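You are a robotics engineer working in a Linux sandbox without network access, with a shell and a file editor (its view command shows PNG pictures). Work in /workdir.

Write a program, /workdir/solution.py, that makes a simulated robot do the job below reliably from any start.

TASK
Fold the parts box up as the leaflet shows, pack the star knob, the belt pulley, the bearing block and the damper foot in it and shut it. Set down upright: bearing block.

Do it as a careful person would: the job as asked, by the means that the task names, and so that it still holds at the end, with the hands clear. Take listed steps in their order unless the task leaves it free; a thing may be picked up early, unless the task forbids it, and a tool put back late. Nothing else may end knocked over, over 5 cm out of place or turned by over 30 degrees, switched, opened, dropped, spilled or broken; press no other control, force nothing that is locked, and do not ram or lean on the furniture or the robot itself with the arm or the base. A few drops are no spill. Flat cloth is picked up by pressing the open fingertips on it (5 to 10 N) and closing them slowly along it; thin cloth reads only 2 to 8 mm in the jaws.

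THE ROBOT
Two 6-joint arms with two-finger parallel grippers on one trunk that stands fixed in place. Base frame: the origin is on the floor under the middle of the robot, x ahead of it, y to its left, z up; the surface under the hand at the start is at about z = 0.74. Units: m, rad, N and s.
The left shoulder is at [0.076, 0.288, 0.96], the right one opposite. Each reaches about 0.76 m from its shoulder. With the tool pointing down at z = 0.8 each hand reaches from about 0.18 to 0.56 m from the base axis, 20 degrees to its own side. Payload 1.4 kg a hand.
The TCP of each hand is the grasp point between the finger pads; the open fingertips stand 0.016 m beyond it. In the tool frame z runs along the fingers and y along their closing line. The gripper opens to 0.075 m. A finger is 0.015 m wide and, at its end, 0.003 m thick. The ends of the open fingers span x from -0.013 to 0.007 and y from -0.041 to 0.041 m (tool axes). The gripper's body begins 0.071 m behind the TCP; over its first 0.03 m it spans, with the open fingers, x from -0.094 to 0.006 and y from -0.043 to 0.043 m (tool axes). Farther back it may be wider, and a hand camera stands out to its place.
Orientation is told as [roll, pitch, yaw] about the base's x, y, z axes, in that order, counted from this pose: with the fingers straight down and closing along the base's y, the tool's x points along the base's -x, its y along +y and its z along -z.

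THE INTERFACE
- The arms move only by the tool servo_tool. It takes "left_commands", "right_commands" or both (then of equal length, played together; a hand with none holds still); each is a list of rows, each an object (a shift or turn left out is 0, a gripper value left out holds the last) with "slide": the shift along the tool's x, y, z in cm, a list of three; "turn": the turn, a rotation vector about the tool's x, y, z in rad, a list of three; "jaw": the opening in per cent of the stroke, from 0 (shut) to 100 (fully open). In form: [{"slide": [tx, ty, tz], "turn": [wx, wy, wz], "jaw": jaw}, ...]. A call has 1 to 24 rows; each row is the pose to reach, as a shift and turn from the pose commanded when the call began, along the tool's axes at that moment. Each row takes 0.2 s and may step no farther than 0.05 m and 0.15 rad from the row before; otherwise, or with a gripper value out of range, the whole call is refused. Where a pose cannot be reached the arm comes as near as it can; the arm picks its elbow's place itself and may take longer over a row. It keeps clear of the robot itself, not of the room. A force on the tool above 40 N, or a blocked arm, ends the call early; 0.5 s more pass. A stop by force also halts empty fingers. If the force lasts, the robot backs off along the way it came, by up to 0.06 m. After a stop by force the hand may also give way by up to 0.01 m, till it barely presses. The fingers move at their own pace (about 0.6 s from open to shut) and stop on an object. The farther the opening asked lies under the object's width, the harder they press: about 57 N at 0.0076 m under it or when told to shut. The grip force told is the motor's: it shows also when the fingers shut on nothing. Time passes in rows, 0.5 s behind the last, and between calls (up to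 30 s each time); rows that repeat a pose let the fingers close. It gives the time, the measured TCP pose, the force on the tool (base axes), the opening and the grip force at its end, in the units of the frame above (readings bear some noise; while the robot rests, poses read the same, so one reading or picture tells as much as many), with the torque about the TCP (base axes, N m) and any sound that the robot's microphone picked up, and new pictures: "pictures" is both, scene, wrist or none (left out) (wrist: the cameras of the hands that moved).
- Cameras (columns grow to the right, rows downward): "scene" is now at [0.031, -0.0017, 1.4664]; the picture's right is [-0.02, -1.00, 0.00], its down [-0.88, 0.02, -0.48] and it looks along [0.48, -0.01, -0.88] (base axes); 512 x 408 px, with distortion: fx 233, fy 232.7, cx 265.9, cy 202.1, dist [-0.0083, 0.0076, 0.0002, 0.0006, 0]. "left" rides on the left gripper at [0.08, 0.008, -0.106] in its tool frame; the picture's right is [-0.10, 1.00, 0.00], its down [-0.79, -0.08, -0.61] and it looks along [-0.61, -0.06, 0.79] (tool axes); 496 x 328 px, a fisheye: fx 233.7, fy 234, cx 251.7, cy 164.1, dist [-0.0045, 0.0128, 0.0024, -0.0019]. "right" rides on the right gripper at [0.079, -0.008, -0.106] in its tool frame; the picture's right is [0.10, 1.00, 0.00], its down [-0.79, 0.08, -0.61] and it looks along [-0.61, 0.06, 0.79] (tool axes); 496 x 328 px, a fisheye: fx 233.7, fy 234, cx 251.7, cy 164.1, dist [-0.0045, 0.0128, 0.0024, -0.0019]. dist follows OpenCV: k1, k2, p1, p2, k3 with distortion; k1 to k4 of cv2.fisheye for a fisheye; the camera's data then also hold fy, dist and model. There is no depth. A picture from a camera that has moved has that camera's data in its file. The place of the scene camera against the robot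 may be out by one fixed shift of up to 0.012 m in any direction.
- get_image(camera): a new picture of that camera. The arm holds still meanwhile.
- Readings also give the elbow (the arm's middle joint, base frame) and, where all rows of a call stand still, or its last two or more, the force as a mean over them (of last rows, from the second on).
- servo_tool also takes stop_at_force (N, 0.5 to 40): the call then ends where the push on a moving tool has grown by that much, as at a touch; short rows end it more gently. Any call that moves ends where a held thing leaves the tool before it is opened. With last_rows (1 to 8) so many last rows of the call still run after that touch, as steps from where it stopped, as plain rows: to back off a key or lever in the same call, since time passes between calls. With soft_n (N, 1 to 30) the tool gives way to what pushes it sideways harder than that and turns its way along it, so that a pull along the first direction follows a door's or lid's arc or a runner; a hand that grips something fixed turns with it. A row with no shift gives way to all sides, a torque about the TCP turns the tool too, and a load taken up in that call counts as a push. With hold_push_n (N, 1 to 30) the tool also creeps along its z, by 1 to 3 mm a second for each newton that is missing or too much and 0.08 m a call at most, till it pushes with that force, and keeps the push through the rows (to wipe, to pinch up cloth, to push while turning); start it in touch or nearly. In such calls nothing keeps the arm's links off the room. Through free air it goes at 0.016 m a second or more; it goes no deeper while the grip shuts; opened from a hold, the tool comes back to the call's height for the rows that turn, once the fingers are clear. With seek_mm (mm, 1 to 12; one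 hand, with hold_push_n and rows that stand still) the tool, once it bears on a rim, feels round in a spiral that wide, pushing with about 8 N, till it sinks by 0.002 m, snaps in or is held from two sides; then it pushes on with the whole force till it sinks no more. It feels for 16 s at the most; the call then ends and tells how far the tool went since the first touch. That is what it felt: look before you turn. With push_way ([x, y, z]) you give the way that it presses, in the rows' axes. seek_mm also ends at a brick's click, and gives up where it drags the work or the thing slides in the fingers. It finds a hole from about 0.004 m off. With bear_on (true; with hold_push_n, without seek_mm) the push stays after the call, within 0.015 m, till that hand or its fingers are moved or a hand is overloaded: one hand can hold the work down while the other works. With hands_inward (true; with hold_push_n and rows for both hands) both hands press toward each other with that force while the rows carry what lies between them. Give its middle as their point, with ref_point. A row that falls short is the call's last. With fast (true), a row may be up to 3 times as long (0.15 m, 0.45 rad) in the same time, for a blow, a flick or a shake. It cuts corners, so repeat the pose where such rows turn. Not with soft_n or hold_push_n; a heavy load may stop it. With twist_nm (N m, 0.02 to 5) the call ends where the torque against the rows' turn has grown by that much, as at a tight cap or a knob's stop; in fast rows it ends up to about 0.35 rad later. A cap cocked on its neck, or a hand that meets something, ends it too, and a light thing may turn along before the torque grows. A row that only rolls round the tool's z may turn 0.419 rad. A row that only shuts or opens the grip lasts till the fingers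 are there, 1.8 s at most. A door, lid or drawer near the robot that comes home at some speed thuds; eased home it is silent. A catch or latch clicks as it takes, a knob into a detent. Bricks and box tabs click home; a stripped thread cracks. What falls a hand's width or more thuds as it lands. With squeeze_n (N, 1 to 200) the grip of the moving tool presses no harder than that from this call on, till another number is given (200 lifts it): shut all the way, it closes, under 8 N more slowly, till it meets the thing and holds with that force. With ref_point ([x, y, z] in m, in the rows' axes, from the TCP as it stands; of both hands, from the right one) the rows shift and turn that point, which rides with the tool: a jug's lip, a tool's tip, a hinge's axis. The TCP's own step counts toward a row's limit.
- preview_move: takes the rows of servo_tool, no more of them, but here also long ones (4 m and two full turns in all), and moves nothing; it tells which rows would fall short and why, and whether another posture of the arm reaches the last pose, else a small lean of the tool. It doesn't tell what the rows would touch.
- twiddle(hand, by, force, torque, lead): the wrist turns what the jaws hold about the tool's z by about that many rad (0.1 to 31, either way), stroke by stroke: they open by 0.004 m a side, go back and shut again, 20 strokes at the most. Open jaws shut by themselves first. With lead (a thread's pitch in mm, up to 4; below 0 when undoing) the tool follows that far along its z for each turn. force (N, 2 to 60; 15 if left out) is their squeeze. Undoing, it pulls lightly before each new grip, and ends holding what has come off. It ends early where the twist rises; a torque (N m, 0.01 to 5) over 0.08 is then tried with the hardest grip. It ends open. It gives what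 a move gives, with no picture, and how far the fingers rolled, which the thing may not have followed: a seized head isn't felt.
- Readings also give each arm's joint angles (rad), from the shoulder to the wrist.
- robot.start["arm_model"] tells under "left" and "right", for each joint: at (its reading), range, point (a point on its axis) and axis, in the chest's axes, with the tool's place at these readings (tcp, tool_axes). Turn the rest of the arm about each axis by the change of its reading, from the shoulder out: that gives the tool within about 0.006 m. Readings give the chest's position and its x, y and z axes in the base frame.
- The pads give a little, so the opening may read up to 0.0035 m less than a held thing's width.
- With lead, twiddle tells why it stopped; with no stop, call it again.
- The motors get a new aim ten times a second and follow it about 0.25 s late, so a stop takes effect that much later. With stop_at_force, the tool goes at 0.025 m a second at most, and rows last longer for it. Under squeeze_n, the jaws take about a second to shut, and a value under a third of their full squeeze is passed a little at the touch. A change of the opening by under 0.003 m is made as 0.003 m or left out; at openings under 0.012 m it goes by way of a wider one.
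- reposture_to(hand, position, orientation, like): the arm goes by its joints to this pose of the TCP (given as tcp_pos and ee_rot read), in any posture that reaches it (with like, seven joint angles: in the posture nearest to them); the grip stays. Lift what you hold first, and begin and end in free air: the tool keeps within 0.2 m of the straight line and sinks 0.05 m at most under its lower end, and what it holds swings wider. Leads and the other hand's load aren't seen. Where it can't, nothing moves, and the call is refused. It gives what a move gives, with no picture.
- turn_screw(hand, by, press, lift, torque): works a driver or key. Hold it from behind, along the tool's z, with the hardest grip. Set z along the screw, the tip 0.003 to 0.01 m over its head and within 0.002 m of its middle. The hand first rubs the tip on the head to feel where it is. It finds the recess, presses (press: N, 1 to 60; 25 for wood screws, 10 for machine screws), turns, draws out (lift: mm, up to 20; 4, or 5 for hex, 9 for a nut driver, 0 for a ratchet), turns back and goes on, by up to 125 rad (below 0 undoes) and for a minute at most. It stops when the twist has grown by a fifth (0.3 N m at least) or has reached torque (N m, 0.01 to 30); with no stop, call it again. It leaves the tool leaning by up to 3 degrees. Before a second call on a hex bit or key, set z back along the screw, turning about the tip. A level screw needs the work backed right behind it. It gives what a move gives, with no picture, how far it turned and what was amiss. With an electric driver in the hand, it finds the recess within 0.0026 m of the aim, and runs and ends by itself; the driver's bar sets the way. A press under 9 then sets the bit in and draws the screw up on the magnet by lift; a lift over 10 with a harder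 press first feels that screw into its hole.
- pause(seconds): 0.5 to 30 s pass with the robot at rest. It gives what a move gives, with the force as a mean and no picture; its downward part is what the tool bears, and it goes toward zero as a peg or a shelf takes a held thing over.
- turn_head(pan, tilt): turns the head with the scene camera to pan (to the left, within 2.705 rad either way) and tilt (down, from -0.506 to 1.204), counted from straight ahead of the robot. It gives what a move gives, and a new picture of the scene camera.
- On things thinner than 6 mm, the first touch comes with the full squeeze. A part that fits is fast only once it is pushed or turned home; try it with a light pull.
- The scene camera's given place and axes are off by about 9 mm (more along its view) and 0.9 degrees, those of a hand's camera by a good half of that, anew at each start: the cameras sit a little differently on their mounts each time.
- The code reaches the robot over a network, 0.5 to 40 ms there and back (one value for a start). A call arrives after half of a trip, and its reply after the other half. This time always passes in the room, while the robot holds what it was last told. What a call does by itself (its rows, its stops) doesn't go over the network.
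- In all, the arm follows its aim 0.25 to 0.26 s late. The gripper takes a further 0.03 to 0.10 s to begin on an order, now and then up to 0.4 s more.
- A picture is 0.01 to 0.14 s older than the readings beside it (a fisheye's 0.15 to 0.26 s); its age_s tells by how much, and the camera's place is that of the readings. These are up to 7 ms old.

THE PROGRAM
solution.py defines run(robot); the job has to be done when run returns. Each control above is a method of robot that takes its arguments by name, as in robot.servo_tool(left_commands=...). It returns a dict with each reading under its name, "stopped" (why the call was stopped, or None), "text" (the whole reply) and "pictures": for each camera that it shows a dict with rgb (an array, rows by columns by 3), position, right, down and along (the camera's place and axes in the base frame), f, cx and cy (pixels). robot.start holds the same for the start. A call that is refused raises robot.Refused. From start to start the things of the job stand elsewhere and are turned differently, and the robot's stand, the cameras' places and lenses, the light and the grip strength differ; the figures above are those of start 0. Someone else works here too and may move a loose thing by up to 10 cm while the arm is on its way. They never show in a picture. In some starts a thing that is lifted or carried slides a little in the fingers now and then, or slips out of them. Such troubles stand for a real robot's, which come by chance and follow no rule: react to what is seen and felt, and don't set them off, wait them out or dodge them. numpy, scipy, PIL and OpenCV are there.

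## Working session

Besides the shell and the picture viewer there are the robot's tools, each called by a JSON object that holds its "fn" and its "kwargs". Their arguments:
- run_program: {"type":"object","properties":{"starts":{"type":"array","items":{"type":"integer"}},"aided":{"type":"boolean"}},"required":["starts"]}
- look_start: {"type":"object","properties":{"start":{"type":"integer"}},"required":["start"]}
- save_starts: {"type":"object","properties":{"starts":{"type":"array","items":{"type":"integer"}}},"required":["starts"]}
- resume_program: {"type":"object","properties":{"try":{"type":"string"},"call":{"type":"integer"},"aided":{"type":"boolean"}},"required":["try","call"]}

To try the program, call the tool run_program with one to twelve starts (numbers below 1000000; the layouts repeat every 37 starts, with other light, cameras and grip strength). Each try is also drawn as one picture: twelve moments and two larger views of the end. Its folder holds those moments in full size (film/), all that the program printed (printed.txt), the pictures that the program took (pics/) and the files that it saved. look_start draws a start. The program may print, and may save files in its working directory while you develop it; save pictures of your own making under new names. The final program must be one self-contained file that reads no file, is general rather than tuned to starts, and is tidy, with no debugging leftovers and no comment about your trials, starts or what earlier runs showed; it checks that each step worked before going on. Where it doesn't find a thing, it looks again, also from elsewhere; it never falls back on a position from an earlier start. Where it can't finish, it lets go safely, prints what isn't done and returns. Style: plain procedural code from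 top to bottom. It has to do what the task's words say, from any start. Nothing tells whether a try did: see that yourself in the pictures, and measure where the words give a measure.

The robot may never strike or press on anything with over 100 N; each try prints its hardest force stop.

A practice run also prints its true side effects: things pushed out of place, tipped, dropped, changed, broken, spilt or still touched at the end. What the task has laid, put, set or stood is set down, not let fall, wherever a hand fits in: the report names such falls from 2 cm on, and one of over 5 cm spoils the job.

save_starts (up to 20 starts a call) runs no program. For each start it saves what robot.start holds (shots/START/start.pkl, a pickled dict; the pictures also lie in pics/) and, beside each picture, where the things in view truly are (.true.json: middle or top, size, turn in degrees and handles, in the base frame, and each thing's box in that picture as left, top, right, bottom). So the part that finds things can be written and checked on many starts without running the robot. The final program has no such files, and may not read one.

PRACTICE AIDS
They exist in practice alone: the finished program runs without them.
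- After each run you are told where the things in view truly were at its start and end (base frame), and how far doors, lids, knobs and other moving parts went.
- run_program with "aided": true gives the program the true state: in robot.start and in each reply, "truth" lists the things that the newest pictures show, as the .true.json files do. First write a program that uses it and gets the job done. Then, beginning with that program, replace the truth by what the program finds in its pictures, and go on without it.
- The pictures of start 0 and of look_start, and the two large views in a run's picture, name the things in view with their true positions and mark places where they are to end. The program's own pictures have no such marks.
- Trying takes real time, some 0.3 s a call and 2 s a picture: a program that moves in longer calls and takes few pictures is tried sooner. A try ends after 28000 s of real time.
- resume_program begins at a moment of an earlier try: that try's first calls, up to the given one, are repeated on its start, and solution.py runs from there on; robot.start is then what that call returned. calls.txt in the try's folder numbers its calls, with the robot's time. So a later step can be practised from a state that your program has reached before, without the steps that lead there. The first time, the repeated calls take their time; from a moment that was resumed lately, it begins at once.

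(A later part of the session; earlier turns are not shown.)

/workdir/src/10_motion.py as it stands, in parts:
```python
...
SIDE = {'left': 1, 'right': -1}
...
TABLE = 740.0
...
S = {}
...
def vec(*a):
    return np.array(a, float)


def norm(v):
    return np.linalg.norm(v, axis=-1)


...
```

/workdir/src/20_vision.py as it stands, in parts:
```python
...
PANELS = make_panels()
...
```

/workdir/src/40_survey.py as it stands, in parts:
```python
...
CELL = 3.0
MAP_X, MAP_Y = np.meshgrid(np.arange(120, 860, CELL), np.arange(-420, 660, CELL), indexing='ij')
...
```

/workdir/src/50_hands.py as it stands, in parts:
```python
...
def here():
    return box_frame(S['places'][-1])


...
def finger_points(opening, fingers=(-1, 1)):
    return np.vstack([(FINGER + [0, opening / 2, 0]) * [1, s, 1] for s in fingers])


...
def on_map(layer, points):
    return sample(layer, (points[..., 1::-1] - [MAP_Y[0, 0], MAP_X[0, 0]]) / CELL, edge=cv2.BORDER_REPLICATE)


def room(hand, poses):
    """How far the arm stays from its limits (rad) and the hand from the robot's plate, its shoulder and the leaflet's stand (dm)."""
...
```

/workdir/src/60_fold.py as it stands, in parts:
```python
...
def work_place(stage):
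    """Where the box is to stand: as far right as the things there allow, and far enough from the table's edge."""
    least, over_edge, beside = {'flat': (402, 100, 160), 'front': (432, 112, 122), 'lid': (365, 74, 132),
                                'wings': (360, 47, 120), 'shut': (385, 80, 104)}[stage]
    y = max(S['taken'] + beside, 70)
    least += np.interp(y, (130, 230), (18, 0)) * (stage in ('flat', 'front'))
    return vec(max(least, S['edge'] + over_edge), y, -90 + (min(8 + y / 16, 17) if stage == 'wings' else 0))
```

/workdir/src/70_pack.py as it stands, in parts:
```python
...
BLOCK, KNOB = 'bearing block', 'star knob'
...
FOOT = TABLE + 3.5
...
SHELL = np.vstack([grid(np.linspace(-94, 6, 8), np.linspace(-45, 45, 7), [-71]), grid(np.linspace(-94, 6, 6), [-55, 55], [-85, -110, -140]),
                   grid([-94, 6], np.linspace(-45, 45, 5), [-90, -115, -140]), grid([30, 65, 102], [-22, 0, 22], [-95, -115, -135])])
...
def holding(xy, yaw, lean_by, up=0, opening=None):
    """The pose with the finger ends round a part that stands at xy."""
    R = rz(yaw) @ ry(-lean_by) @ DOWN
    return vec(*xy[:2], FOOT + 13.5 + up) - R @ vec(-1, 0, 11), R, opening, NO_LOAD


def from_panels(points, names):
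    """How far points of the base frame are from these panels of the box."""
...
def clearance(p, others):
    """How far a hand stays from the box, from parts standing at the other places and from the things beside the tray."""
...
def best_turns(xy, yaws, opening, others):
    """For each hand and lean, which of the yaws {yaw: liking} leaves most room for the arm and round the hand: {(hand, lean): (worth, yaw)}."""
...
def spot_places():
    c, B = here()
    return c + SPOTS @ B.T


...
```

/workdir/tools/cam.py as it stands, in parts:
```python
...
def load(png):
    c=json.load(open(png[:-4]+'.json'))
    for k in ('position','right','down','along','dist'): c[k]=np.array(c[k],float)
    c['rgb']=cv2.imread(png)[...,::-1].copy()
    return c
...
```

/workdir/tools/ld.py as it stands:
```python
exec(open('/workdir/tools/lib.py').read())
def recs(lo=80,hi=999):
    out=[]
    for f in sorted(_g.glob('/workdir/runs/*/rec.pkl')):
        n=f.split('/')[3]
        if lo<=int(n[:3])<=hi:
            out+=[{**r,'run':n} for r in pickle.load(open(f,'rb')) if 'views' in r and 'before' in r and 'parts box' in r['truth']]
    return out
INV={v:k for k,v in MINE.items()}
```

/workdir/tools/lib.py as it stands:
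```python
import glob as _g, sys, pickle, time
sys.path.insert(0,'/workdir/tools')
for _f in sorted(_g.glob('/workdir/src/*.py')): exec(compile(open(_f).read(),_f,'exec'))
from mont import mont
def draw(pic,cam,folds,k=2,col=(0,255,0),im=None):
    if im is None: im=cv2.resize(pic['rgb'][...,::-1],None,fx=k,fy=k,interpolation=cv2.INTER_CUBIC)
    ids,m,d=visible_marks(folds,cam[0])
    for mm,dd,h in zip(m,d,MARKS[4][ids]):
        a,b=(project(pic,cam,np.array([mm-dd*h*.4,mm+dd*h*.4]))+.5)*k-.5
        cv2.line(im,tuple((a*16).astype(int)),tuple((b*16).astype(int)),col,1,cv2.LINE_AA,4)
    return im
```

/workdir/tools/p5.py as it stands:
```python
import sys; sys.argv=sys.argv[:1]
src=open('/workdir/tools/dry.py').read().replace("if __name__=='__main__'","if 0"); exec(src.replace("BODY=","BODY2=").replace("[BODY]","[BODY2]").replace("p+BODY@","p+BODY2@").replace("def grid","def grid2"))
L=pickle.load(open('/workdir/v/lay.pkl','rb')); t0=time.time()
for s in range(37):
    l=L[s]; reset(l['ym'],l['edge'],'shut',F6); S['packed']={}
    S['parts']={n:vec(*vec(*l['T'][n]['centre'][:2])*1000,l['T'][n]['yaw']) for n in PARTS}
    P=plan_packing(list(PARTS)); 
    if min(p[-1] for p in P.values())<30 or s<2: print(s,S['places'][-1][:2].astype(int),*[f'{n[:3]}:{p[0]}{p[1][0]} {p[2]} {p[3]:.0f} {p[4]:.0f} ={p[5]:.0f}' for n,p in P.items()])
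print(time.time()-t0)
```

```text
truly, at the end (base frame, m): parts box inside top [0.394, 0.108, 0.743], turned -86.0 degrees; folded blue t-shirt middle [0.355, 0.595, 0.771], turned -89.0 degrees; blue t-shirt middle [0.388, -0.349, 0.777], its own corners (two of the hem, then the upper outer ends) [[0.364, -0.378, 0.745], [0.375, -0.319, 0.745], [0.358, -0.26, 0.745], [0.434, -0.395, 0.745]], the middle of its top edge [0.402, -0.322, 0.804], 19% lying open; shirt basket middle [0.38, -0.34, 0.77], turned -90.0 degrees; folded blue t-shirt middle [0.365, 0.599, 0.75], turned -91.0 degrees; parts box left side middle [0.386, 0.195, 0.763], turned to 89.7 degrees (shut 90.0, open 0.0); parts box left lid wing middle [0.388, 0.191, 0.765], turned to 87.5 degrees (shut 90.0, open 0.0); parts box wall top middle [0.324, 0.103, 0.785], turned to 90.0 degrees (shut 90.0, open 0.0); parts box front wall middle [0.32, 0.103, 0.763], turned to 89.3 degrees (shut 90.0, open 0.0); parts box lid middle [0.397, 0.108, 0.782], turned to 91.9 degrees (shut 90.0, open 0.0); box leaflet middle [0.641, 0.56, 0.873], turned -94.0 degrees
truly, parts that move: parts box front wall turns from 90 (shut) to 0 (open) degrees: -0 at the start, -0 to 90.8 on the way, 89.3 at the end; parts box wall top turns from 90 (shut) to 0 (open) degrees: -0 at the start, -0 to 97.6 on the way, 90 at the end; parts box inner wall turns from 90 (shut) to 0 (open) degrees: 0 at the start, 0 to 103.3 on the way, 89.1 at the end; parts box left front ear turns from 90 (shut) to 0 (open) degrees: -0 at the start, -28.5 to 144.5 on the way, 89.5 at the end; parts box left side turns from 90 (shut) to 0 (open) degrees: 0 at the start, 0 to 146.7 on the way, 89.7 at the end; parts box right front ear turns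 from 90 (shut) to 0 (open) degrees: -0 at the start, -26.4 to 147.9 on the way, 89.5 at the end; parts box right side turns from 90 (shut) to 0 (open) degrees: 0 at the start, 0 to 145.5 on the way, 89.4 at the end; parts box back wall turns from 90 (shut) to 0 (open) degrees: -0 at the start, -0.9 to 90.6 on the way, 90.5 at the end
drag [ 3  1 -1]; err [-11.   -5.7  -1.1] edge 179 taken -6
61:; 72:RS14; 83:RS18 LS12; 93:LS86 LBE-13 LFE-13; 103:RS85 RBE-11 RFE-11; 114:RS78 RFE87; 125:LS79 LFE85; 140:RS86 LS86 FW23; 161:LFE90 FW89 IW88 WT91; 176:LBE90; 191:RBE88(93); 238:LS92 BW39 LW58 RW62 FL66; 260:bel l36 [ 1 -7] ; 280:sta l0 [ 1 -1] ; 301:dam r12 [2 0] ; 322:bea l28 [-2 -3] ; 326:; 338:; 370:RBE97 BW90 LID92 LW88(93) RW87 FL88; The box is folded, packed and shut.

start 157: the program ran to its end; ended at 915 s after 389 calls; force stops 0; side effects: none; picture: runs/136_start157/film.png
truly, at the start (base frame, m): parts box middle [0.455, 0.271, 0.741], turned -22.0 degrees; star knob middle [0.38, 0.009, 0.756], turned -89.0 degrees; parts box inside top [0.456, 0.273, 0.743], turned -22.0 degrees; belt pulley middle [0.382, -0.063, 0.755], turned -89.0 degrees; bearing block middle [0.478, 0.012, 0.758], turned 1.0 degrees; damper foot middle [0.48, -0.06, 0.756], turned -89.0 degrees; parts box left front ear middle [0.319, 0.224, 0.741], turned to -0.0 degrees (shut 90.0, open 0.0); parts box left side middle [0.355, 0.312, 0.741], turned to 0.0 degrees (shut 90.0, open 0.0); parts box front wall middle [0.42, 0.185, 0.741], turned to -0.0 degrees (shut 90.0, open 0.0); parts box wall top middle [0.411, 0.162, 0.741], turned to -0.0 degrees (shut 90.0, open 0.0); parts box inner wall middle [0.401, 0.139, 0.741], turned to 0.0 degrees (shut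 90.0, open 0.0); blue t-shirt middle [0.488, -0.299, 0.777], its own corners (two of the hem, then the upper outer ends) [[0.464, -0.328, 0.745], [0.475, -0.269, 0.745], [0.458, -0.21, 0.745], [0.534, -0.345, 0.745]], the middle of its top edge [0.502, -0.272, 0.804], 19% lying open; parts box left back ear middle [0.39, 0.398, 0.741], turned to 0.0 degrees (shut 90.0, open 0.0); parts box back wall middle [0.49, 0.358, 0.741], turned to -0.0 degrees (shut 90.0, open 0.0); shirt basket middle [0.48, -0.29, 0.77], turned -90.0 degrees; parts box right front ear middle [0.519, 0.142, 0.741], turned to -0.0 degrees (shut 90.0, open 0.0)
truly, at the end (base frame, m): parts box inside top [0.394, 0.146, 0.743], turned -86.0 degrees; parts box left side middle [0.387, 0.232, 0.763], turned to 90.1 degrees (shut 90.0, open 0.0); folded blue t-shirt middle [0.455, 0.645, 0.771], turned -89.0 degrees; parts box left lid wing middle [0.39, 0.228, 0.765], turned to 87.5 degrees (shut 90.0, open 0.0); folded blue t-shirt middle [0.465, 0.65, 0.75], turned -91.0 degrees; blue t-shirt middle [0.488, -0.299, 0.777], its own corners (two of the hem, then the upper outer ends) [[0.464, -0.328, 0.745], [0.475, -0.269, 0.745], [0.458, -0.21, 0.745], [0.534, -0.345, 0.745]], the middle of its top edge [0.502, -0.272, 0.804], 19% lying open; parts box wall top middle [0.324, 0.141, 0.785], turned to 89.0 degrees (shut 90.0, open 0.0); shirt basket middle [0.48, -0.29, 0.77], turned -90.0 degrees; parts box front wall middle [0.321, 0.141, 0.763], turned to 89.3 degrees (shut 90.0, open 0.0); parts box lid middle [0.397, 0.146, 0.781], turned to 92.6 degrees (shut 90.0, open 0.0); parts box back wall middle [0.464, 0.15, 0.763], turned to 90.3 degrees (shut 90.0, open 0.0)
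truly, parts that move: parts box left front ear turns from 90 (shut) to 0 (open) degrees: -0 at the start, -27.9 to 142.4 on the way, 89.5 at the end; parts box left side turns from 90 (shut) to 0 (open) degrees: 0 at the start, 0 to 146.3 on the way, 90.1 at the end; parts box front wall turns from 90 (shut) to 0 (open) degrees: -0 at the start, -0 to 90.8 on the way, 89.3 at the end; parts box wall top turns from 90 (shut) to 0 (open) degrees: -0 at the start, -0 to 97.6 on the way, 89 at the end; parts box inner wall turns from 90 (shut) to 0 (open) degrees: 0 at the start, 0 to 109 on the way, 90 at the end; parts box left back ear turns from 90 (shut) to 0 (open) degrees: 0 at the start, -27.9 to 152.8 on the way, 89.9 at the end; parts box back wall turns from 90 (shut) to 0 (open) degrees: -0 at the start, -1.9 to 90.6 on the way, 90.3 at the end; parts box right front ear turns from 90 (shut) to 0 (open) degrees: -0 at the start, -32.2 to 145.5 on the way, 89.5 at the end
miss r 1; miss l 0; miss l 1; drag [12 15 13]; drag [14  2  1]; miss r 7; err [-15.4   4.    0.7] edge 240 taken 42
71:; 82:RS13; 93:RS18 LS12; 103:LS86 LBE-12 LFE-12; 113:RS86 RBE-14 RFE-14(-9); 124:RS80 RFE85; 135:LS78(84) LFE83; 150:RS87 LS86(93) FW21; 168:LFE90 FW89 IW88 WT91; 183:LBE90; 198:RBE85; 245:LS92 BW38 LW60 RW62 FL68; 270:bea l20 [-4 -5] ; 293:dam l36 [-4 -6] ; 317:bel l0 [-2  1] ; 340:sta l36 [ 0 -1] ; 344:RFE90; 356:; 388:RBE90 BW90 LID93 LW88(81) RW88 FL88 d[-10   3   4] s0.37; The box is folded, packed and shut.

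start 158: the program ran to its end; ended at 968 s after 411 calls; force stops 0; side effects: none; picture: runs/136_start158/film.png
truly, at the start (base frame, m): parts box middle [0.412, 0.248, 0.741], turned 26.0 degrees; star knob middle [0.496, -0.042, 0.756], turned 98.0 degrees; parts box inside top [0.412, 0.249, 0.743], turned 26.0 degrees; belt pulley middle [0.485, 0.029, 0.755], turned 98.0 degrees; bearing block middle [0.399, -0.056, 0.758], turned -172.0 degrees; damper foot middle [0.388, 0.015, 0.756], turned 98.0 degrees; parts box left side middle [0.315, 0.2, 0.741], turned to 0.0 degrees (shut 90.0, open 0.0); parts box left front ear middle [0.358, 0.115, 0.741], turned to -0.0 degrees (shut 90.0, open 0.0); parts box left back ear middle [0.275, 0.283, 0.741], turned to 0.0 degrees (shut 90.0, open 0.0); parts box front wall middle [0.454, 0.164, 0.741], turned to -0.0 degrees (shut 90.0, open 0.0); parts box wall top middle [0.465, 0.142, 0.741], turned to -0.0 degrees (shut 90.0, open 0.0); parts box back wall middle [0.371, 0.332, 0.741], turned to -0.0 degrees (shut 90.0, open 0.0); parts box inner wall middle [0.476, 0.12, 0.741], turned to 0.0 degrees (shut 90.0, open 0.0); parts box right side middle [0.509, 0.296, 0.741], turned to 0.0 degrees (shut 90.0, open 0.0); parts box left lid wing middle [0.243, 0.37, 0.741], turned to 0.0 degrees (shut 90.0, open 0.0); parts box right front ear middle [0.551, 0.21, 0.741], turned to -0.0 degrees (shut 90.0, open 0.0)
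truly, at the end (base frame, m): parts box middle [0.354, 0.178, 0.741], turned -73.0 degrees; star knob middle [0.392, 0.145, 0.755], turned -172.0 degrees; parts box inside top [0.355, 0.178, 0.743], turned -73.0 degrees; belt pulley middle [0.319, 0.211, 0.754], turned 158.0 degrees; bearing block middle [0.398, -0.058, 0.758], turned -172.0 degrees; damper foot middle [0.342, 0.134, 0.755], turned 159.0 degrees; parts box left side middle [0.328, 0.26, 0.763], turned to 91.8 degrees (shut 90.0, open 0.0); folded blue t-shirt middle [0.355, 0.695, 0.771], turned -89.0 degrees; parts box left lid wing middle [0.469, 0.308, 0.824], turned to 58.4 degrees (shut 90.0, open 0.0); blue t-shirt middle [0.388, -0.249, 0.777], its own corners (two of the hem, then the upper outer ends) [[0.364, -0.278, 0.745], [0.375, -0.219, 0.745], [0.358, -0.16, 0.745], [0.434, -0.295, 0.745]], the middle of its top edge [0.402, -0.222, 0.804], 19% lying open; folded blue t-shirt middle [0.365, 0.699, 0.75], turned -91.0 degrees; parts box left back ear middle [0.401, 0.257, 0.762], turned to 88.4 degrees (shut 90.0, open 0.0); shirt basket middle [0.38, -0.24, 0.77], turned -90.0 degrees; parts box wall top middle [0.288, 0.157, 0.784], turned to 91.2 degrees (shut 90.0, open 0.0); parts box inner wall middle [0.292, 0.159, 0.763], turned to 87.9 degrees (shut 90.0, open 0.0); parts box front wall middle [0.285, 0.156, 0.763], turned to 89.3 degrees (shut 90.0, open 0.0)
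truly, parts that move: parts box left side turns from 90 (shut) to 0 (open) degrees: 0 at the start, 0 to 146.3 on the way, 91.8 at the end; parts box left front ear turns from 90 (shut) to 0 (open) degrees: -0 at the start, -27.9 to 144.7 on the way, 89.6 at the end; parts box left back ear turns from 90 (shut) to 0 (open) degrees: 0 at the start, -27.9 to 150.5 on the way, 88.4 at the end; parts box front wall turns from 90 (shut) to 0 (open) degrees: -0 at the start, -0 to 90.8 on the way, 89.3 at the end; parts box wall top turns from 90 (shut) to 0 (open) degrees: -0 at the start, -0 to 98.1 on the way, 91.2 at the end; parts box back wall turns from 90 (shut) to 0 (open) degrees: -0 at the start, -1 to 80 on the way, 39.8 at the end; parts box inner wall turns from 90 (shut) to 0 (open) degrees: 0 at the start, 0 to 108.4 on the way, 87.9 at the end; parts box right side turns from 90 (shut) to 0 (open) degrees: 0 at the start, 0 to 146.7 on the way, 91.7 at the end
miss r 1; miss r 2; drag [-1  4  3]; miss l 0; miss l 1; miss l 2; drag [-13   6  17]; drag [-8  6  3]; miss r 7; err [ 2.6 -1.5  0.1] edge 189 taken 57
80:; 91:RS14; 102:LS12; 112:; 122:LS86 LBE-12 LFE-12; 132:RS86 RBE-13 RFE-13; 143:RS78 RFE85; 154:LS76 LFE85; 169:RS86 LS86 FW20; 187:FW89 IW88 WT91; 202:LBE88; 217:RS92 RBE87 LFE90; lid creases: the side wall has slid in the fingers
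233: d[15  0  1]; 280:LS92 BW39 LW58 RW62 FL64; 302:sta r36 [ 0 -1] ; 315:glance0.33; 323:bel l20 [-2  0] ; 343:dam l12 [-4  0] ; packing: the bearing block cannot be reached
351:RFE90; packing: the bearing block cannot be reached
360:; packing: the bearing block cannot be reached
369:; packing: the bearing block cannot be reached
378:; packing: the bearing block cannot be reached
387:; packing: the bearing block cannot be reached
396:; packing: the bearing block cannot be reached
405:; Stopped, as not all parts are packed. Not done: packing, shutting.

start 159: the program ran to its end; ended at 876 s after 378 calls; force stops 0; side effects: none; picture: runs/136_start159/film.png
truly, at the start (base frame, m): parts box middle [0.45, 0.212, 0.741], turned -106.0 degrees; star knob middle [0.415, -0.001, 0.756], turned -112.0 degrees; parts box inside top [0.452, 0.212, 0.743], turned -106.0 degrees; belt pulley middle [0.388, -0.067, 0.755], turned -112.0 degrees; bearing block middle [0.506, -0.038, 0.758], turned -22.0 degrees; damper foot middle [0.479, -0.104, 0.756], turned -112.0 degrees; parts box front wall middle [0.36, 0.238, 0.741], turned to -0.0 degrees (shut 90.0, open 0.0); parts box wall top middle [0.336, 0.245, 0.741], turned to -0.0 degrees (shut 90.0, open 0.0); parts box right front ear middle [0.329, 0.135, 0.741], turned to -0.0 degrees (shut 90.0, open 0.0); parts box inner wall middle [0.313, 0.251, 0.741], turned to 0.0 degrees (shut 90.0, open 0.0); parts box right side middle [0.42, 0.108, 0.741], turned to 0.0 degrees (shut 90.0, open 0.0); parts box left front ear middle [0.388, 0.342, 0.741], turned to -0.0 degrees (shut 90.0, open 0.0); parts box left side middle [0.48, 0.316, 0.741], turned to 0.0 degrees (shut 90.0, open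 0.0); parts box back wall middle [0.54, 0.187, 0.741], turned to -0.0 degrees (shut 90.0, open 0.0); parts box right back ear middle [0.509, 0.083, 0.741], turned to 0.0 degrees (shut 90.0, open 0.0); blue t-shirt middle [0.438, -0.299, 0.777], its own corners (two of the hem, then the upper outer ends) [[0.414, -0.328, 0.745], [0.425, -0.269, 0.745], [0.408, -0.21, 0.745], [0.484, -0.345, 0.745]], the middle of its top edge [0.452, -0.272, 0.804], 19% lying open
truly, at the end (base frame, m): parts box inside top [0.397, 0.155, 0.743], turned -87.0 degrees; folded blue t-shirt middle [0.405, 0.645, 0.771], turned -89.0 degrees; folded blue t-shirt middle [0.415, 0.65, 0.75], turned -91.0 degrees; blue t-shirt middle [0.438, -0.299, 0.777], its own corners (two of the hem, then the upper outer ends) [[0.414, -0.328, 0.745], [0.425, -0.269, 0.745], [0.408, -0.21, 0.745], [0.484, -0.345, 0.745]], the middle of its top edge [0.452, -0.272, 0.804], 19% lying open; parts box left side middle [0.391, 0.241, 0.763], turned to 90.4 degrees (shut 90.0, open 0.0); parts box left lid wing middle [0.394, 0.237, 0.765], turned to 87.6 degrees (shut 90.0, open 0.0); shirt basket middle [0.43, -0.29, 0.77], turned -90.0 degrees; parts box wall top middle [0.327, 0.151, 0.785], turned to 88.7 degrees (shut 90.0, open 0.0); parts box front wall middle [0.324, 0.151, 0.763], turned to 89.3 degrees (shut 90.0, open 0.0); parts box lid middle [0.4, 0.155, 0.781], turned to 92.4 degrees (shut 90.0, open 0.0); parts box back wall middle [0.467, 0.158, 0.763], turned to 90.4 degrees (shut 90.0, open 0.0)
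truly, parts that move: parts box front wall turns from 90 (shut) to 0 (open) degrees: -0 at the start, -0 to 90.7 on the way, 89.3 at the end; parts box wall top turns from 90 (shut) to 0 (open) degrees: -0 at the start, -0 to 98 on the way, 88.7 at the end; parts box right front ear turns from 90 (shut) to 0 (open) degrees: -0 at the start, -27.2 to 148 on the way, 89.5 at the end; parts box inner wall turns from 90 (shut) to 0 (open) degrees: 0 at the start, 0 to 104.6 on the way, 90.3 at the end; parts box right side turns from 90 (shut) to 0 (open) degrees: 0 at the start, 0 to 145.8 on the way, 90 at the end; parts box left front ear turns from 90 (shut) to 0 (open) degrees: -0 at the start, -28.4 to 146.9 on the way, 89.6 at the end; parts box left side turns from 90 (shut) to 0 (open) degrees: 0 at the start, 0 to 146.7 on the way, 90.4 at the end; parts box back wall turns from 90 (shut) to 0 (open) degrees: -0 at the start, -1.1 to 90.6 on the way, 90.4 at the end
drag [24  0 -3]; miss r 7; err [-17.9   5.5   1.2] edge 204 taken 51
59:; 70:RS13; 81:RS18 LS12; 91:LS86 LBE-13 LFE-13; 101:RS85 RBE-12 RFE-12; 112:RS78 RFE86; 123:LS78 LFE86; 138:RS86 LS86 FW11; 159:FW89 IW88 WT91; 174:LBE90; 189:RBE86; 236:LS92 BW40 LW61 RW62 FL65; 261:dam l36 [ -6 -12] ; 284:bel l12 [-4 -5] ; 307:bea l36 [ 1 -6] ; 321:glance0.38; 329:sta l0 [-3  3] ; 333:; 345:; 377:BW96 LID92(86) LW88 RW88 FL88(96); The box is folded, packed and shut.

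start 160: the program ran to its end; ended at 946 s after 416 calls; force stops 0; side effects: none; picture: runs/136_start160/film.png
truly, at the start (base frame, m): parts box middle [0.401, 0.052, 0.741], turned -96.0 degrees; star knob middle [0.515, -0.158, 0.756], turned -102.0 degrees; parts box inside top [0.403, 0.051, 0.743], turned -96.0 degrees; belt pulley middle [0.5, -0.228, 0.755], turned -102.0 degrees; bearing block middle [0.611, -0.178, 0.758], turned -12.0 degrees; damper foot middle [0.596, -0.249, 0.756], turned -102.0 degrees; parts box front wall middle [0.309, 0.062, 0.741], turned to -0.0 degrees (shut 90.0, open 0.0); parts box wall top middle [0.284, 0.065, 0.741], turned to -0.0 degrees (shut 90.0, open 0.0); parts box inner wall middle [0.26, 0.068, 0.741], turned to -0.0 degrees (shut 90.0, open 0.0); parts box left front ear middle [0.319, 0.17, 0.741], turned to -0.0 degrees (shut 90.0, open 0.0); parts box left side middle [0.413, 0.159, 0.741], turned to 0.0 degrees (shut 90.0, open 0.0); parts box right front ear middle [0.295, -0.045, 0.741], turned to -0.0 degrees (shut 90.0, open 0.0); parts box right side middle [0.389, -0.056, 0.741], turned to 0.0 degrees (shut 90.0, open 0.0); parts box back wall middle [0.494, 0.041, 0.741], turned to -0.0 degrees (shut 90.0, open 0.0); parts box left back ear middle [0.505, 0.149, 0.741], turned to 0.0 degrees (shut 90.0, open 0.0); parts box right back ear middle [0.481, -0.066, 0.741], turned to 0.0 degrees (shut 90.0, open 0.0)
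truly, at the end (base frame, m): parts box inside top [0.384, 0.077, 0.743], turned -86.0 degrees; folded blue t-shirt middle [0.455, 0.495, 0.771], turned -89.0 degrees; blue t-shirt middle [0.488, -0.449, 0.777], its own corners (two of the hem, then the upper outer ends) [[0.464, -0.478, 0.745], [0.475, -0.419, 0.745], [0.458, -0.36, 0.745], [0.534, -0.495, 0.745]], the middle of its top edge [0.502, -0.422, 0.804], 19% lying open; folded blue t-shirt middle [0.465, 0.499, 0.75], turned -91.0 degrees; shirt basket middle [0.48, -0.44, 0.77], turned -90.0 degrees; parts box left side middle [0.376, 0.163, 0.763], turned to 90.2 degrees (shut 90.0, open 0.0); parts box left lid wing middle [0.379, 0.16, 0.765], turned to 87.5 degrees (shut 90.0, open 0.0); parts box wall top middle [0.314, 0.072, 0.785], turned to 89.1 degrees (shut 90.0, open 0.0)
truly, parts that move: parts box front wall turns from 90 (shut) to 0 (open) degrees: -0 at the start, -0 to 90.8 on the way, 89.3 at the end; parts box wall top turns from 90 (shut) to 0 (open) degrees: -0 at the start, -0 to 98 on the way, 89.1 at the end; parts box inner wall turns from 90 (shut) to 0 (open) degrees: -0 at the start, -0 to 108.3 on the way, 90 at the end; parts box left front ear turns from 90 (shut) to 0 (open) degrees: -0 at the start, -27.1 to 144.8 on the way, 89.6 at the end; parts box left side turns from 90 (shut) to 0 (open) degrees: 0 at the start, 0 to 145.8 on the way, 90.2 at the end; parts box right front ear turns from 90 (shut) to 0 (open) degrees: -0 at the start, -26 to 151.2 on the way, 89.5 at the end; parts box right side turns from 90 (shut) to 0 (open) degrees: 0 at the start, 0 to 145.4 on the way, 90 at the end; parts box back wall turns from 90 (shut) to 0 (open) degrees: -0 at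 the start, -0.8 to 90.6 on the way, 90.2 at the end
drag [-3 -3 -2]; err [-3.8 -3.2 -1. ] edge 258 taken -120
61:; 72:RS13; 83:LS12; 93:LS85 LBE-11 LFE-11; 103:RS85 RBE-11 RFE-11; 114:RS76 RFE89; 125:LS76 LFE85; 140:RS85 LS86 FW21; 158:FW89 IW88 WT91; 173:RS90 LBE88; 188:RBE85; 235:LS91 BW37 LID5 LW60 RW62 FL63; packing: stopped in row 4 (right hand): the held thing left the tool; the commanded pose is now the measured one
258:LFE90; 281:bea r36 [-1  0] ; 305:sta l12 [ 1 -1] ; 326:bel r12 [ 1 -1] ; packing: stopped in row 3 (right hand): the held thing left the tool; the commanded pose is now the measured one
345:; 367:dam r36 [1 4] ; 371:; 383:; 415:RBE90 BW90 LID92 LW88 RW88(93) FL88; The box is folded, packed and shut.
```

```bash
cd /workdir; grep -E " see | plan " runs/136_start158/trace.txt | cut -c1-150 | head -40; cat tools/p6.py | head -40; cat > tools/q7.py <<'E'
exec(open('/workdir/tools/ld.py').read())
from PIL import Image
R=pickle.load(open('/workdir/runs/136_start158/rec.pkl','rb'))
ims=[r for r in R if r['tag']=='scene']
print([r['calls'] for r in ims])
W=Image.new('RGB',(1600,640))
for k,r in enumerate([ims[0],ims[-1]]): W.paste(Image.fromarray(r['pic']['rgb']).crop((56,40,456,360)).resize((800,640),Image.BICUBIC),(k*800,0))
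W.save('/workdir/v/q1.png')
E
python tools/q7.py
```

```text
282 see bearing block 0.66 [-0.4 -9.8] -20
282 see damper foot 0.83 [-0.6 -7. ] 
282 see belt pulley 0.71 [ 1.9 -5.8] 
282 see star knob 0.96 [ 0.1 -8.7] 
285 see star knob 1.00 [-0.9 -2.3] 
288 see star knob 1.00 [-3.3 -0.7] 
290 plan star knob [21.  1.  0. 36. 90. 36.] [('star knob', 'right', 36)]
302 see star knob 1.00 [0.1 1. ] 
306 see belt pulley 0.96 [ 3.8 -2.9] 
309 see belt pulley 0.96 [ 4. -6.] 
311 plan belt pulley [ 28.   2. 330.  20.  30.  20.] [('belt pulley', 'left', 20)]
323 see belt pulley 0.87 [ 3.8 -0.7] 
326 see damper foot 0.96 [ 1.1 -5.5] 
329 see damper foot 0.90 [ 1.5 -4.9] 
331 plan damper foot [ 31.   3. 315.  12.  15.  12.] [('damper foot', 'left', 12)]
343 see damper foot 0.83 [ 4.6 -0.2] 
343 plan bearing block [-15.   0. 348.  36.   0.  36.] [('damper foot', 'left', 12)]
353 see bearing block 0.64 [ 0.1 -9.7] -17
353 plan bearing block [ -5.   0. 261.  36.   0.  36.] [('damper foot', 'left', 12)]
362 see bearing block 0.64 [ 0.1 -9.7] -17
362 plan bearing block [ -9.   0. 261.  36.   0.  36.] [('damper foot', 'left', 12)]
371 see bearing block 0.65 [-0.3 -9.2] -14
371 plan bearing block [-12.   0.  -6.  36.   0.  36.] [('damper foot', 'left', 12)]
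380 see bearing block 0.65 [-0.3 -9.2] -14
380 plan bearing block [ -9.   0. 264.  36.   0.  36.] [('damper foot', 'left', 12)]
389 see bearing block 0.65 [-0.3 -9.2] -14
389 plan bearing block [-10.   0. 264.  36.   0.  36.] [('damper foot', 'left', 12)]
398 see bearing block 0.64 [ 0.1 -9.7] -17
398 plan bearing block [-10.   0. 261.  36.   0.  36.] [('damper foot', 'left', 12)]
407 see bearing block 0.65 [-0.3 -9.2] -14
exec(open('/workdir/tools/p5.py').read().split('for s in range')[0])
def rect(t):
    d=(np.stack([MAP_X,MAP_Y],-1)-vec(*t['centre'][:2])*1000)@rz(t['yaw'])[:2,:2]
    return (abs(d)<vec(*t['size'][:2])*500+5).all(-1)
for s in range(37):
    l=L[s]; out=[]; ym=max(l['T'][n]['centre'][1] for n in PARTS)*1000+52
    for off in ((0,0,0),(20,30,0),(0,30,10),(30,-20,5)):
        reset(ym,l['edge'],'wings',F6,off); S['packed']={}; S['tried']=[]
        m=np.mean([l['T'][n]['centre'] for n in PARTS],0)
        S['clear']=distance_from((rect({'centre':m,'yaw':l['T'][KNOB]['yaw'],'size':[.15,.2]})|rect(l['T'].get('shirt basket') or {'centre':m-[0,.225,0],'yaw':90,'size':[.23,.4]})).astype(np.uint8))
        S['parts']={n:vec(*vec(*l['T'][n]['centre'][:2])*1000,l['T'][n]['yaw']) for n in PARTS}; S['tray']=list(S['parts'].values())
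        P=plan_packing(list(PARTS)); n=min(P,key=lambda n:P[n][0]); out.append(f'{n[:3]}{P[n][2][0]}{P[n][3][1]}>{P[n][4][1]}={P[n][0]:.0f}')
        if P[n][0]>=25: break
    if len(out)>1: print(s,*out,end='; ')
[4, 282, 353, 362, 371, 380, 389, 398, 407]
```

View /workdir/v/q1.png

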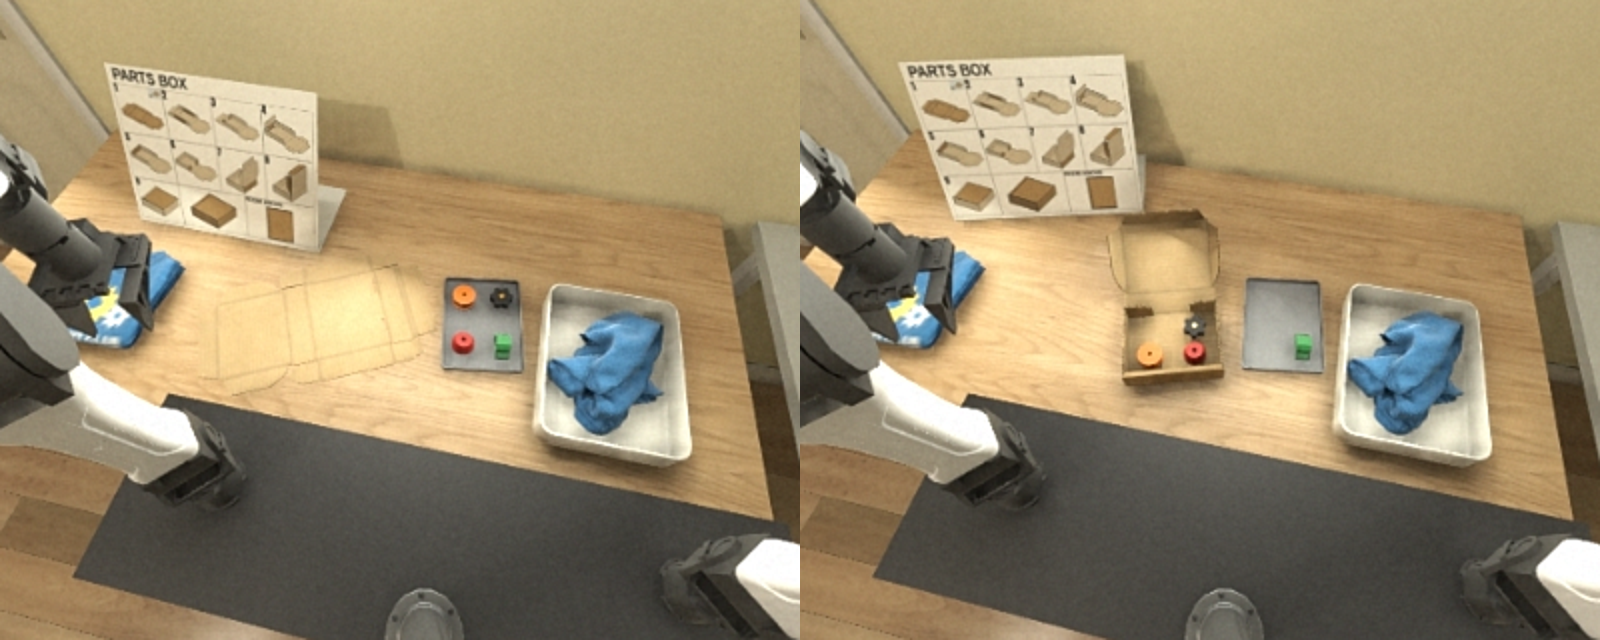

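```bash
cd /workdir && cat > tools/q8.py <<'E'
exec(open('/workdir/tools/ld.py').read())
R=pickle.load(open('/workdir/runs/136_start158/rec.pkl','rb'))
st=[r for r in R if 'state' in r and r['calls']==360][0]['state']; S.update(st)
print(S['places'][-1],work_place('wings'),S['parts'],S['packed'],S['taken'])
place=S['parts'][BLOCK]; others=[p for n,p in S['parts'].items() if n!=BLOCK]
for pl in (place,vec(401,-59,8)):
    print('place',pl)
    for yaw in (0,90,180,270):
        for off in (-9,0,9):
            print(round(pl[2]+yaw+off),' | '.join('%d: L%.0f R%.0f c%.0f'%(b,*[100*room(h,[holding(pl,pl[2]+yaw+off,b,u,48) for u in (2,69)]) for h in SIDE],clearance(holding(pl,pl[2]+yaw+off,b,2,48),others)) for b in (-20,0,12,20,28,36)))
spots=spot_places()
p=best_turns(spots[0],dict.fromkeys(range(0,360,15),1),54,spots[[1,2,3]])
print({k:(round(v[0]),v[1]) for k,v in p.items()})
E
python tools/q8.py; sed -n '/^def work_place/,/^def /p' src/*.py; sed -n '/^def fold_lid/,$p' src/60_fold.py
```

```text
[356.8 175.6 -72.9] [360. 177. -73.] {'star knob': array([395.7, 144.2,   0. ]), 'belt pulley': array([322. , 207.4,   0. ]), 'damper foot': array([346., 129.,   0.]), 'bearing block': array([400.7, -69.2,  -9. ])} {'star knob': 1, 'belt pulley': 2, 'damper foot': 3} 57.0
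place [400.7 -69.2  -9. ]
-18 -20: L-45 R8 c-13 | 0: L-4 R49 c14 | 12: L22 R70 c22 | 20: L40 R83 c19 | 28: L58 R79 c21 | 36: L66 R69 c9
-9 -20: L-40 R-3 c0 | 0: L-4 R48 c19 | 12: L22 R72 c22 | 20: L38 R86 c28 | 28: L54 R73 c21 | 36: L61 R64 c6
0 -20: L-33 R-13 c7 | 0: L-4 R46 c14 | 12: L21 R72 c22 | 20: L35 R84 c30 | 28: L48 R72 c21 | 36: L61 R62 c4
72 -20: L11 R-8 c35 | 0: L1 R47 c48 | 12: L-7 R72 c24 | 20: L-23 R88 c6 | 28: L-31 R104 c-13 | 36: L-40 R96 c-33
81 -20: L-7 R2 c29 | 0: L-15 R48 c48 | 12: L-22 R71 c24 | 20: L-28 R85 c6 | 28: L-36 R98 c-13 | 36: L-46 R100 c-33
90 -20: L-25 R12 c24 | 0: L-32 R50 c48 | 12: L-38 R68 c24 | 20: L-44 R80 c6 | 28: L-50 R91 c-13 | 36: L-56 R94 c-33
162 -20: L-44 R1 c8 | 0: L-48 R-10 c19 | 12: L-53 R-19 c24 | 20: L-57 R-25 c6 | 28: L-62 R-33 c4 | 36: L-67 R-41 c1
171 -20: L-26 R-17 c8 | 0: L-32 R-27 c17 | 12: L-38 R-34 c25 | 20: L-43 R-40 c25 | 28: L-48 R-47 c14 | 36: L-54 R-54 c-2
180 -20: L-7 R-36 c7 | 0: L-15 R-44 c15 | 12: L-22 R-50 c25 | 20: L-29 R-55 c30 | 28: L-39 R-61 c23 | 36: L-48 R-67 c-4
252 -20: L-21 R-25 c-15 | 0: L-4 R-34 c4 | 12: L20 R-41 c22 | 20: L29 R-47 c22 | 28: L39 R-53 c11 | 36: L47 R-59 c16
261 -20: L-30 R-7 c-15 | 0: L-4 R-17 c8 | 12: L21 R-25 c22 | 20: L33 R-32 c25 | 28: L45 R-39 c10 | 36: L57 R-47 c9
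270 -20: L-37 R12 c-14 | 0: L-4 R-0 c9 | 12: L21 R-9 c22 | 20: L36 R-16 c16 | 28: L51 R-24 c12 | 36: L66 R-33 c6
place [401. -59.   8.]
-1 -20: L-30 R-18 c21 | 0: L-4 R45 c38 | 12: L25 R69 c32 | 20: L39 R85 c31 | 28: L54 R72 c21 | 36: L61 R62 c16
8 -20: L-23 R-31 c34 | 0: L6 R43 c47 | 12: L24 R69 c32 | 20: L36 R86 c31 | 28: L47 R74 c21 | 36: L58 R64 c16
17 -20: L-19 R-33 c72 | 0: L10 R42 c48 | 12: L24 R70 c24 | 20: L32 R89 c13 | 28: L41 R80 c9 | 36: L48 R71 c8
89 -20: L-21 R6 c13 | 0: L-28 R48 c48 | 12: L-35 R68 c24 | 20: L-41 R79 c6 | 28: L-47 R90 c-13 | 36: L-54 R95 c-33
98 -20: L-39 R17 c2 | 0: L-45 R49 c48 | 12: L-51 R65 c24 | 20: L-56 R74 c6 | 28: L-61 R82 c-13 | 36: L-67 R86 c-33
107 -20: L-58 R28 c7 | 0: L-62 R51 c38 | 12: L-67 R61 c24 | 20: L-70 R67 c6 | 28: L-74 R71 c-13 | 36: L-79 R66 c-33
179 -20: L-11 R-32 c7 | 0: L-18 R-40 c14 | 12: L-25 R-46 c34 | 20: L-31 R-52 c51 | 28: L-40 R-58 c23 | 36: L-50 R-64 c0
188 -20: L7 R-51 c2 | 0: L-2 R-57 c18 | 12: L-9 R-62 c32 | 20: L-22 R-66 c51 | 28: L-35 R-71 c23 | 36: L-45 R-76 c3
197 -20: L25 R-70 c-4 | 0: L15 R-74 c15 | 12: L7 R-78 c30 | 20: L-7 R-81 c51 | 28: L-30 R-84 c23 | 36: L-38 R-87 c4
269 -20: L-31 R7 c-13 | 0: L-4 R-4 c15 | 12: L25 R-13 c24 | 20: L40 R-20 c14 | 28: L54 R-28 c12 | 36: L68 R-36 c-3
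278 -20: L-37 R25 c-13 | 0: L-4 R12 c14 | 12: L26 R3 c34 | 20: L43 R-4 c19 | 28: L59 R-12 c11 | 36: L76 R-21 c-5
287 -20: L-42 R42 c-13 | 0: L-4 R28 c12 | 12: L26 R19 c30 | 20: L45 R12 c15 | 28: L63 R3 c12 | 36: L82 R-6 c-3
{('left', 12): (-73, 0), ('right', 12): (-73, 0), ('left', 20): (-52, 0), ('right', 20): (-52, 0), ('left', 0): (-83, 225), ('right', 0): (-83, 225), ('left', 28): (-29, 0), ('right', 28): (-29, 0), ('left', 36): (-9, 0), ('right', 36): (-11, 0), ('left', -12): (-71, 225), ('right', -12): (-81, 225), ('left', -20): (-72, 225), ('right', -20): (-81, 225), ('left', -28): (-38, 210), ('right', -28): (-52, 210)}
def work_place(stage):
    """Where the box is to stand: as far right as the things there allow, and far enough from the table's edge."""
    least, over_edge, beside = {'flat': (402, 100, 160), 'front': (432, 112, 122), 'lid': (365, 74, 132),
                                'wings': (360, 47, 120), 'shut': (385, 80, 104)}[stage]
    y = max(S['taken'] + beside, 70)
    least += np.interp(y, (130, 230), (18, 0)) * (stage in ('flat', 'front'))
    return vec(max(least, S['edge'] + over_edge), y, -90 + (min(8 + y / 16, 17) if stage == 'wings' else 0))


# ---------------------------------------------------------------- the parts
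# A part's place is x, y and the direction of its long side. It is seen as the union of a few convex bodies.

def rings(*sizes):
def fold_lid(attempt):
    """Raise the lid and crease its wings and its flap."""
    raise_lid()
    take_edge('left', wing_grip(-1, S['folds']), 'the left wing')
    swing_wing(-1)
    swing_wing(1)
    jaws(left=22)
    go('left', backed(wing_grip(-1, S['folds'], 22), 45))
    take_edge('left', flap_grip(UPRIGHT), 'the flap')
    jaws(right=22)
    go('right', backed(wing_grip(1, S['folds'], 22), 45))
    hold = floor_hold('right', 32, -30, rx(22) @ ry(24) @ rz(90))
    travel(120, right=hold(15))
    go('right', hold(), hold(push=(0, 0, -14)), step=10)
    S['folds'].update(back=49, lid=2)
    go('left', *[swing_flap(t) for t in np.linspace(0, 1, 10)], STAY, step=15)
    call('pause', seconds=5)
    S['folds'].update(back=46, lid=5, flap=66)
    go('left', flap_grip({**S['folds'], 'flap': 92}), flap_grip(S['folds']), step=15)
    jaws(left=30)
    move(left=[backed(flap_grip(S['folds'], 30), 50)], right=[hold(), hold(70)])


def work_place(stage):
    """Where the box is to stand: as far right as the things there allow, and far enough from the table's edge."""
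    least, over_edge, beside = {'flat': (402, 100, 160), 'front': (432, 112, 122), 'lid': (365, 74, 132),
                                'wings': (360, 47, 120), 'shut': (385, 80, 104)}[stage]
    y = max(S['taken'] + beside, 70)
    least += np.interp(y, (130, 230), (18, 0)) * (stage in ('flat', 'front'))
    return vec(max(least, S['edge'] + over_edge), y, -90 + (min(8 + y / 16, 17) if stage == 'wings' else 0))
```

```bash
cd /workdir && cat >> tools/q8.py <<'E'
print(S['folds'])
def parts_of(p,others):
    fingers = finger_points(p[2])[::5]
    points, spare = p[0] + np.vstack([fingers, SHELL]) @ p[1].T, np.r_[np.zeros(len(fingers)), np.full(len(SHELL), 12)]
    on_tray = 70 - norm(points[:, None, :2] - np.array(S['tray'])[:, :2]).min(1)
    a=(np.max([points[:, 2] - TABLE - 65, on_map(S['clear'], points[None])[0], on_tray * 9], 0)-spare).min()
    d={n:(from_panels(points,[n])-spare).min() for n in set(PANELS)-{'floor'}}; n=min(d,key=d.get)
    o=min((np.hypot(np.maximum(norm(points[:, :2] - other[:2]) - 23, 0), np.maximum(points[:, 2] - FOOT - 26, 0))-spare).min() for other in others)
    return 'map%.0f %s%.0f oth%.0f'%(a,INV[n],d[n],o)
for yaw in range(-45,120,15):
    print(yaw,' | '.join('%d: L%.0f R%.0f %s'%(b,*[100*room(h,[holding(spots[0],yaw,b,u,54) for u in (2,69)]) for h in SIDE],parts_of(holding(spots[0],yaw,b,2,54),spots[[1,2,3]])) for b in (12,28,36)))
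import matplotlib
E
python tools/q8.py 2>&1 | tail -15 | head -13; sed -n '/^def survey/,$p' src/40_survey.py | head -70; grep -n "'clear'" src/*.py | cut -c1-200
```

```text
-45 12: L7 R-46 map-28 LBE0 oth0 | 28: L33 R-58 map-24 LBE1 oth0 | 36: L36 R-65 map-22 LS2 oth0
-30 12: L8 R-44 map-25 LBE0 oth4 | 28: L39 R-46 map-19 LS1 oth0 | 36: L44 R-48 map-16 LS0 oth0
-15 12: L16 R-43 map-19 LBE3 oth12 | 28: L42 R-33 map-13 LS1 oth7 | 36: L33 R-29 map-9 LS0 oth5
0 12: L29 R-41 map-15 LS3 oth19 | 28: L39 R-21 map-6 LS1 oth14 | 36: L30 R-11 map-2 LS0 oth10
15 12: L12 R-40 map-17 LS4 oth25 | 28: L46 R-10 map-10 LS2 oth21 | 36: L37 R4 map-6 LS2 oth18
30 12: L6 R-39 map-22 LS2 oth21 | 28: L38 R-3 map-17 LS6 oth16 | 36: L42 R15 map-13 LS7 oth12
45 12: L7 R-38 map-26 LS1 oth14 | 28: L32 R2 map-21 LS6 oth8 | 36: L33 R22 map-19 FW6 oth6
60 12: L16 R-38 map-31 LS1 oth6 | 28: L25 R4 map-27 WT7 oth3 | 36: L26 R24 map-26 IW-12 oth1
75 12: L21 R-38 map-31 LBE0 oth0 | 28: L21 R2 map-29 LBE2 oth0 | 36: L21 R21 map-28 WT-12 oth0
90 12: L20 R-39 map-30 LBE0 oth0 | 28: L3 R-3 map-30 LBE2 oth0 | 36: L-8 R14 map-30 RS-3 oth0
105 12: L-5 R-40 map-31 LBE1 oth0 | 28: L-23 R-11 map-31 LBE2 oth0 | 36: L-33 R3 map-30 LBE2 oth0
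Traceback (most recent call last):
  File "/workdir/tools/q8.py", line 25, in <module>
src/40_survey.py:93:    S['clear'], S['stand'] = distance_from(things), distance_from(stand)
src/40_survey.py:104:        clear = on_map(S['clear'], cells[:, None] + outline @ rz(yaw)[:2, :2].T).min(1) - 15
src/57_blank.py:143:    clear = [on_map(S['clear'], (c + np.insert(outline_points(30), 2, 0, 1) @ B.T)[None]).min() for c, B in map(box_frame, work_place('flat') + shifts)]
src/70_pack.py:168:    least = np.max([points[:, 2] - TABLE - 65, on_map(S['clear'], points[None])[0], on_tray * 9], 0)
```

```bash
cd /workdir && sed -n 60,113p src/40_survey.py; cat > tools/q9.py <<'E'
exec(open('/workdir/tools/ld.py').read())
fs=[f for f in sorted(_g.glob('/workdir/runs/*/rec.pkl')) if f.split('/')[3][:3] in('136',)]
ims=[]
for f in fs:
    R=pickle.load(open(f,'rb')); pk=[r for r in R if r['tag']=='part'][0]['calls']
    st=[r for r in R if 'state' in r and r['calls']<pk][-1]['state']; S.update(st)
    im=np.clip(S['clear']*2+100,0,255).astype(np.uint8); im=np.dstack([im]*3); im[S['clear']<=0]=(0,0,160); im[S['stand']<=0]=(160,0,0)
    c,B=here(); px=lambda p:tuple(int(v) for v in ((p[1::-1]-[MAP_Y[0,0],MAP_X[0,0]])/CELL))
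    P=[px(c+B@vec(x,y,0)) for x,y in ((-87,-72),(87,-72),(87,72),(-87,72))]; cv2.polylines(im,[np.array(P)],True,(0,255,0),1)
    im=np.ascontiguousarray(im[::-1,::-1]); im=cv2.resize(im,(390,round(390*im.shape[0]/im.shape[1]))); cv2.putText(im,f.split('/')[3][-3:],(3,15),0,.5,(0,255,255)); ims.append(im)
while len(ims)%4: ims.append(0*ims[0])
cv2.imwrite('/workdir/v/q1.png',np.vstack([np.hstack(ims[i:i+4]) for i in range(0,len(ims),4)]))
E
python tools/q9.py
```

```text
    X, Y = np.meshgrid(np.arange(-480, 480, CELL), np.arange(-510, 630, CELL), indexing='ij')
    found = []
    for yaw in np.arange(-180, 180, 2.5):
        spots = np.stack([X, Y], -1) @ rz(yaw)[:2, :2].T + [400, 170]
        t, s, ok = cv2.split(sample(layers, (spots - [MAP_X[0, 0], MAP_Y[0, 0]])[..., ::-1] / CELL))
        ridges = [cv2.blur(cv2.Sobel(s, cv2.CV_32F, 2 - 2 * i, 2 * i) * (ok > 0.99), (1 + 6 * i, 7 - 6 * i)) for i in (0, 1)]
        score = cv2.matchTemplate(t, rim, cv2.TM_CCORR)
        score += 0.5 * sum(cv2.matchTemplate(np.clip(r, -0.06, 0.06), line, cv2.TM_CCORR) for r, line in zip(ridges, lines))
        i, j = np.unravel_index(score.argmax(), score.shape)
        found.append((score.max(), vec(*spots[i + 53, j + 65], yaw)))
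    score, place = max(found, key=lambda f: f[0])
    return place, score / max(s for s, p in found if abs(wrap(p[2] - place[2])) > 20)


def distance_from(mask):
    """Signed distance (mm) from a region of the map."""
    return (cv2.distanceTransform(1 - mask, cv2.DIST_L2, 5) - cv2.distanceTransform(mask, cv2.DIST_L2, 5)) * CELL


def note_things(wood, shift):
    """File the distances from all things on the table and from the tall stand, and how far left the things on the right come."""
    things = cv2.morphologyEx(((wood == 0) & (MAP_X > S['edge'] + 12)).astype(np.uint8), cv2.MORPH_OPEN, disc(5))
    things = cv2.morphologyEx(things, cv2.MORPH_CLOSE, disc(9))
    things = cv2.warpAffine(things, np.c_[np.eye(2), shift[1::-1] / CELL], things.shape[::-1], borderMode=cv2.BORDER_REPLICATE)
    count, labels, sizes, _ = cv2.connectedComponentsWithStats(things)
    S['taken'], stand = -150.0, things * ((MAP_X > 420) & (MAP_Y > 150))
    for i in range(1, count):
        own = labels == i
        near = own & (MAP_X < 680)
        if sizes[i, cv2.CC_STAT_AREA] < 120:
            things[own] = stand[own] = 0
        elif near.any() and np.median(MAP_Y[near]) < S['places'][-1][1] - 80:
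            S['taken'] = max(S['taken'], MAP_Y[near].max())
    S['clear'], S['stand'] = distance_from(things), distance_from(stand)


def plan_path(start, goal):
    """Places on the way of the flat blank from start to goal that keep it on the table and clear of other things."""
    turned = wrap(goal[2] - start[2])
    yaws = start[2] + turned * np.linspace(0, 1, int(max(abs(turned) / 8, norm(goal[:2] - start[:2]) / 25, 2)) + 1)
    cells = grid(np.arange(250, 511, 10.0), np.arange(0, 351, 10.0))
    outline, apart = outline_points(30), norm(cells[:, None] - cells) ** 2
    cost, steps = norm(cells - start[:2]) ** 2, []
    for yaw in yaws[1:-1]:
        clear = on_map(S['clear'], cells[:, None] + outline @ rz(yaw)[:2, :2].T).min(1) - 15
        cost = cost + 20 * np.minimum(clear, 0) ** 2 + 20 * np.minimum(cells[:, 0] - S['edge'] - 70, 0) ** 2
        steps.append((cost[:, None] + apart).argmin(0))
        cost = (cost[:, None] + apart).min(0)
    path, cell = [goal], norm(cells - goal[:2]).argmin()
    for yaw, step in zip(yaws[-2:0:-1], steps[::-1]):
        cell = step[cell]
        path.insert(0, vec(*cells[cell], yaw))
    path[-1] = vec(*goal[:2], yaws[-1])
    return [start] + path
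```

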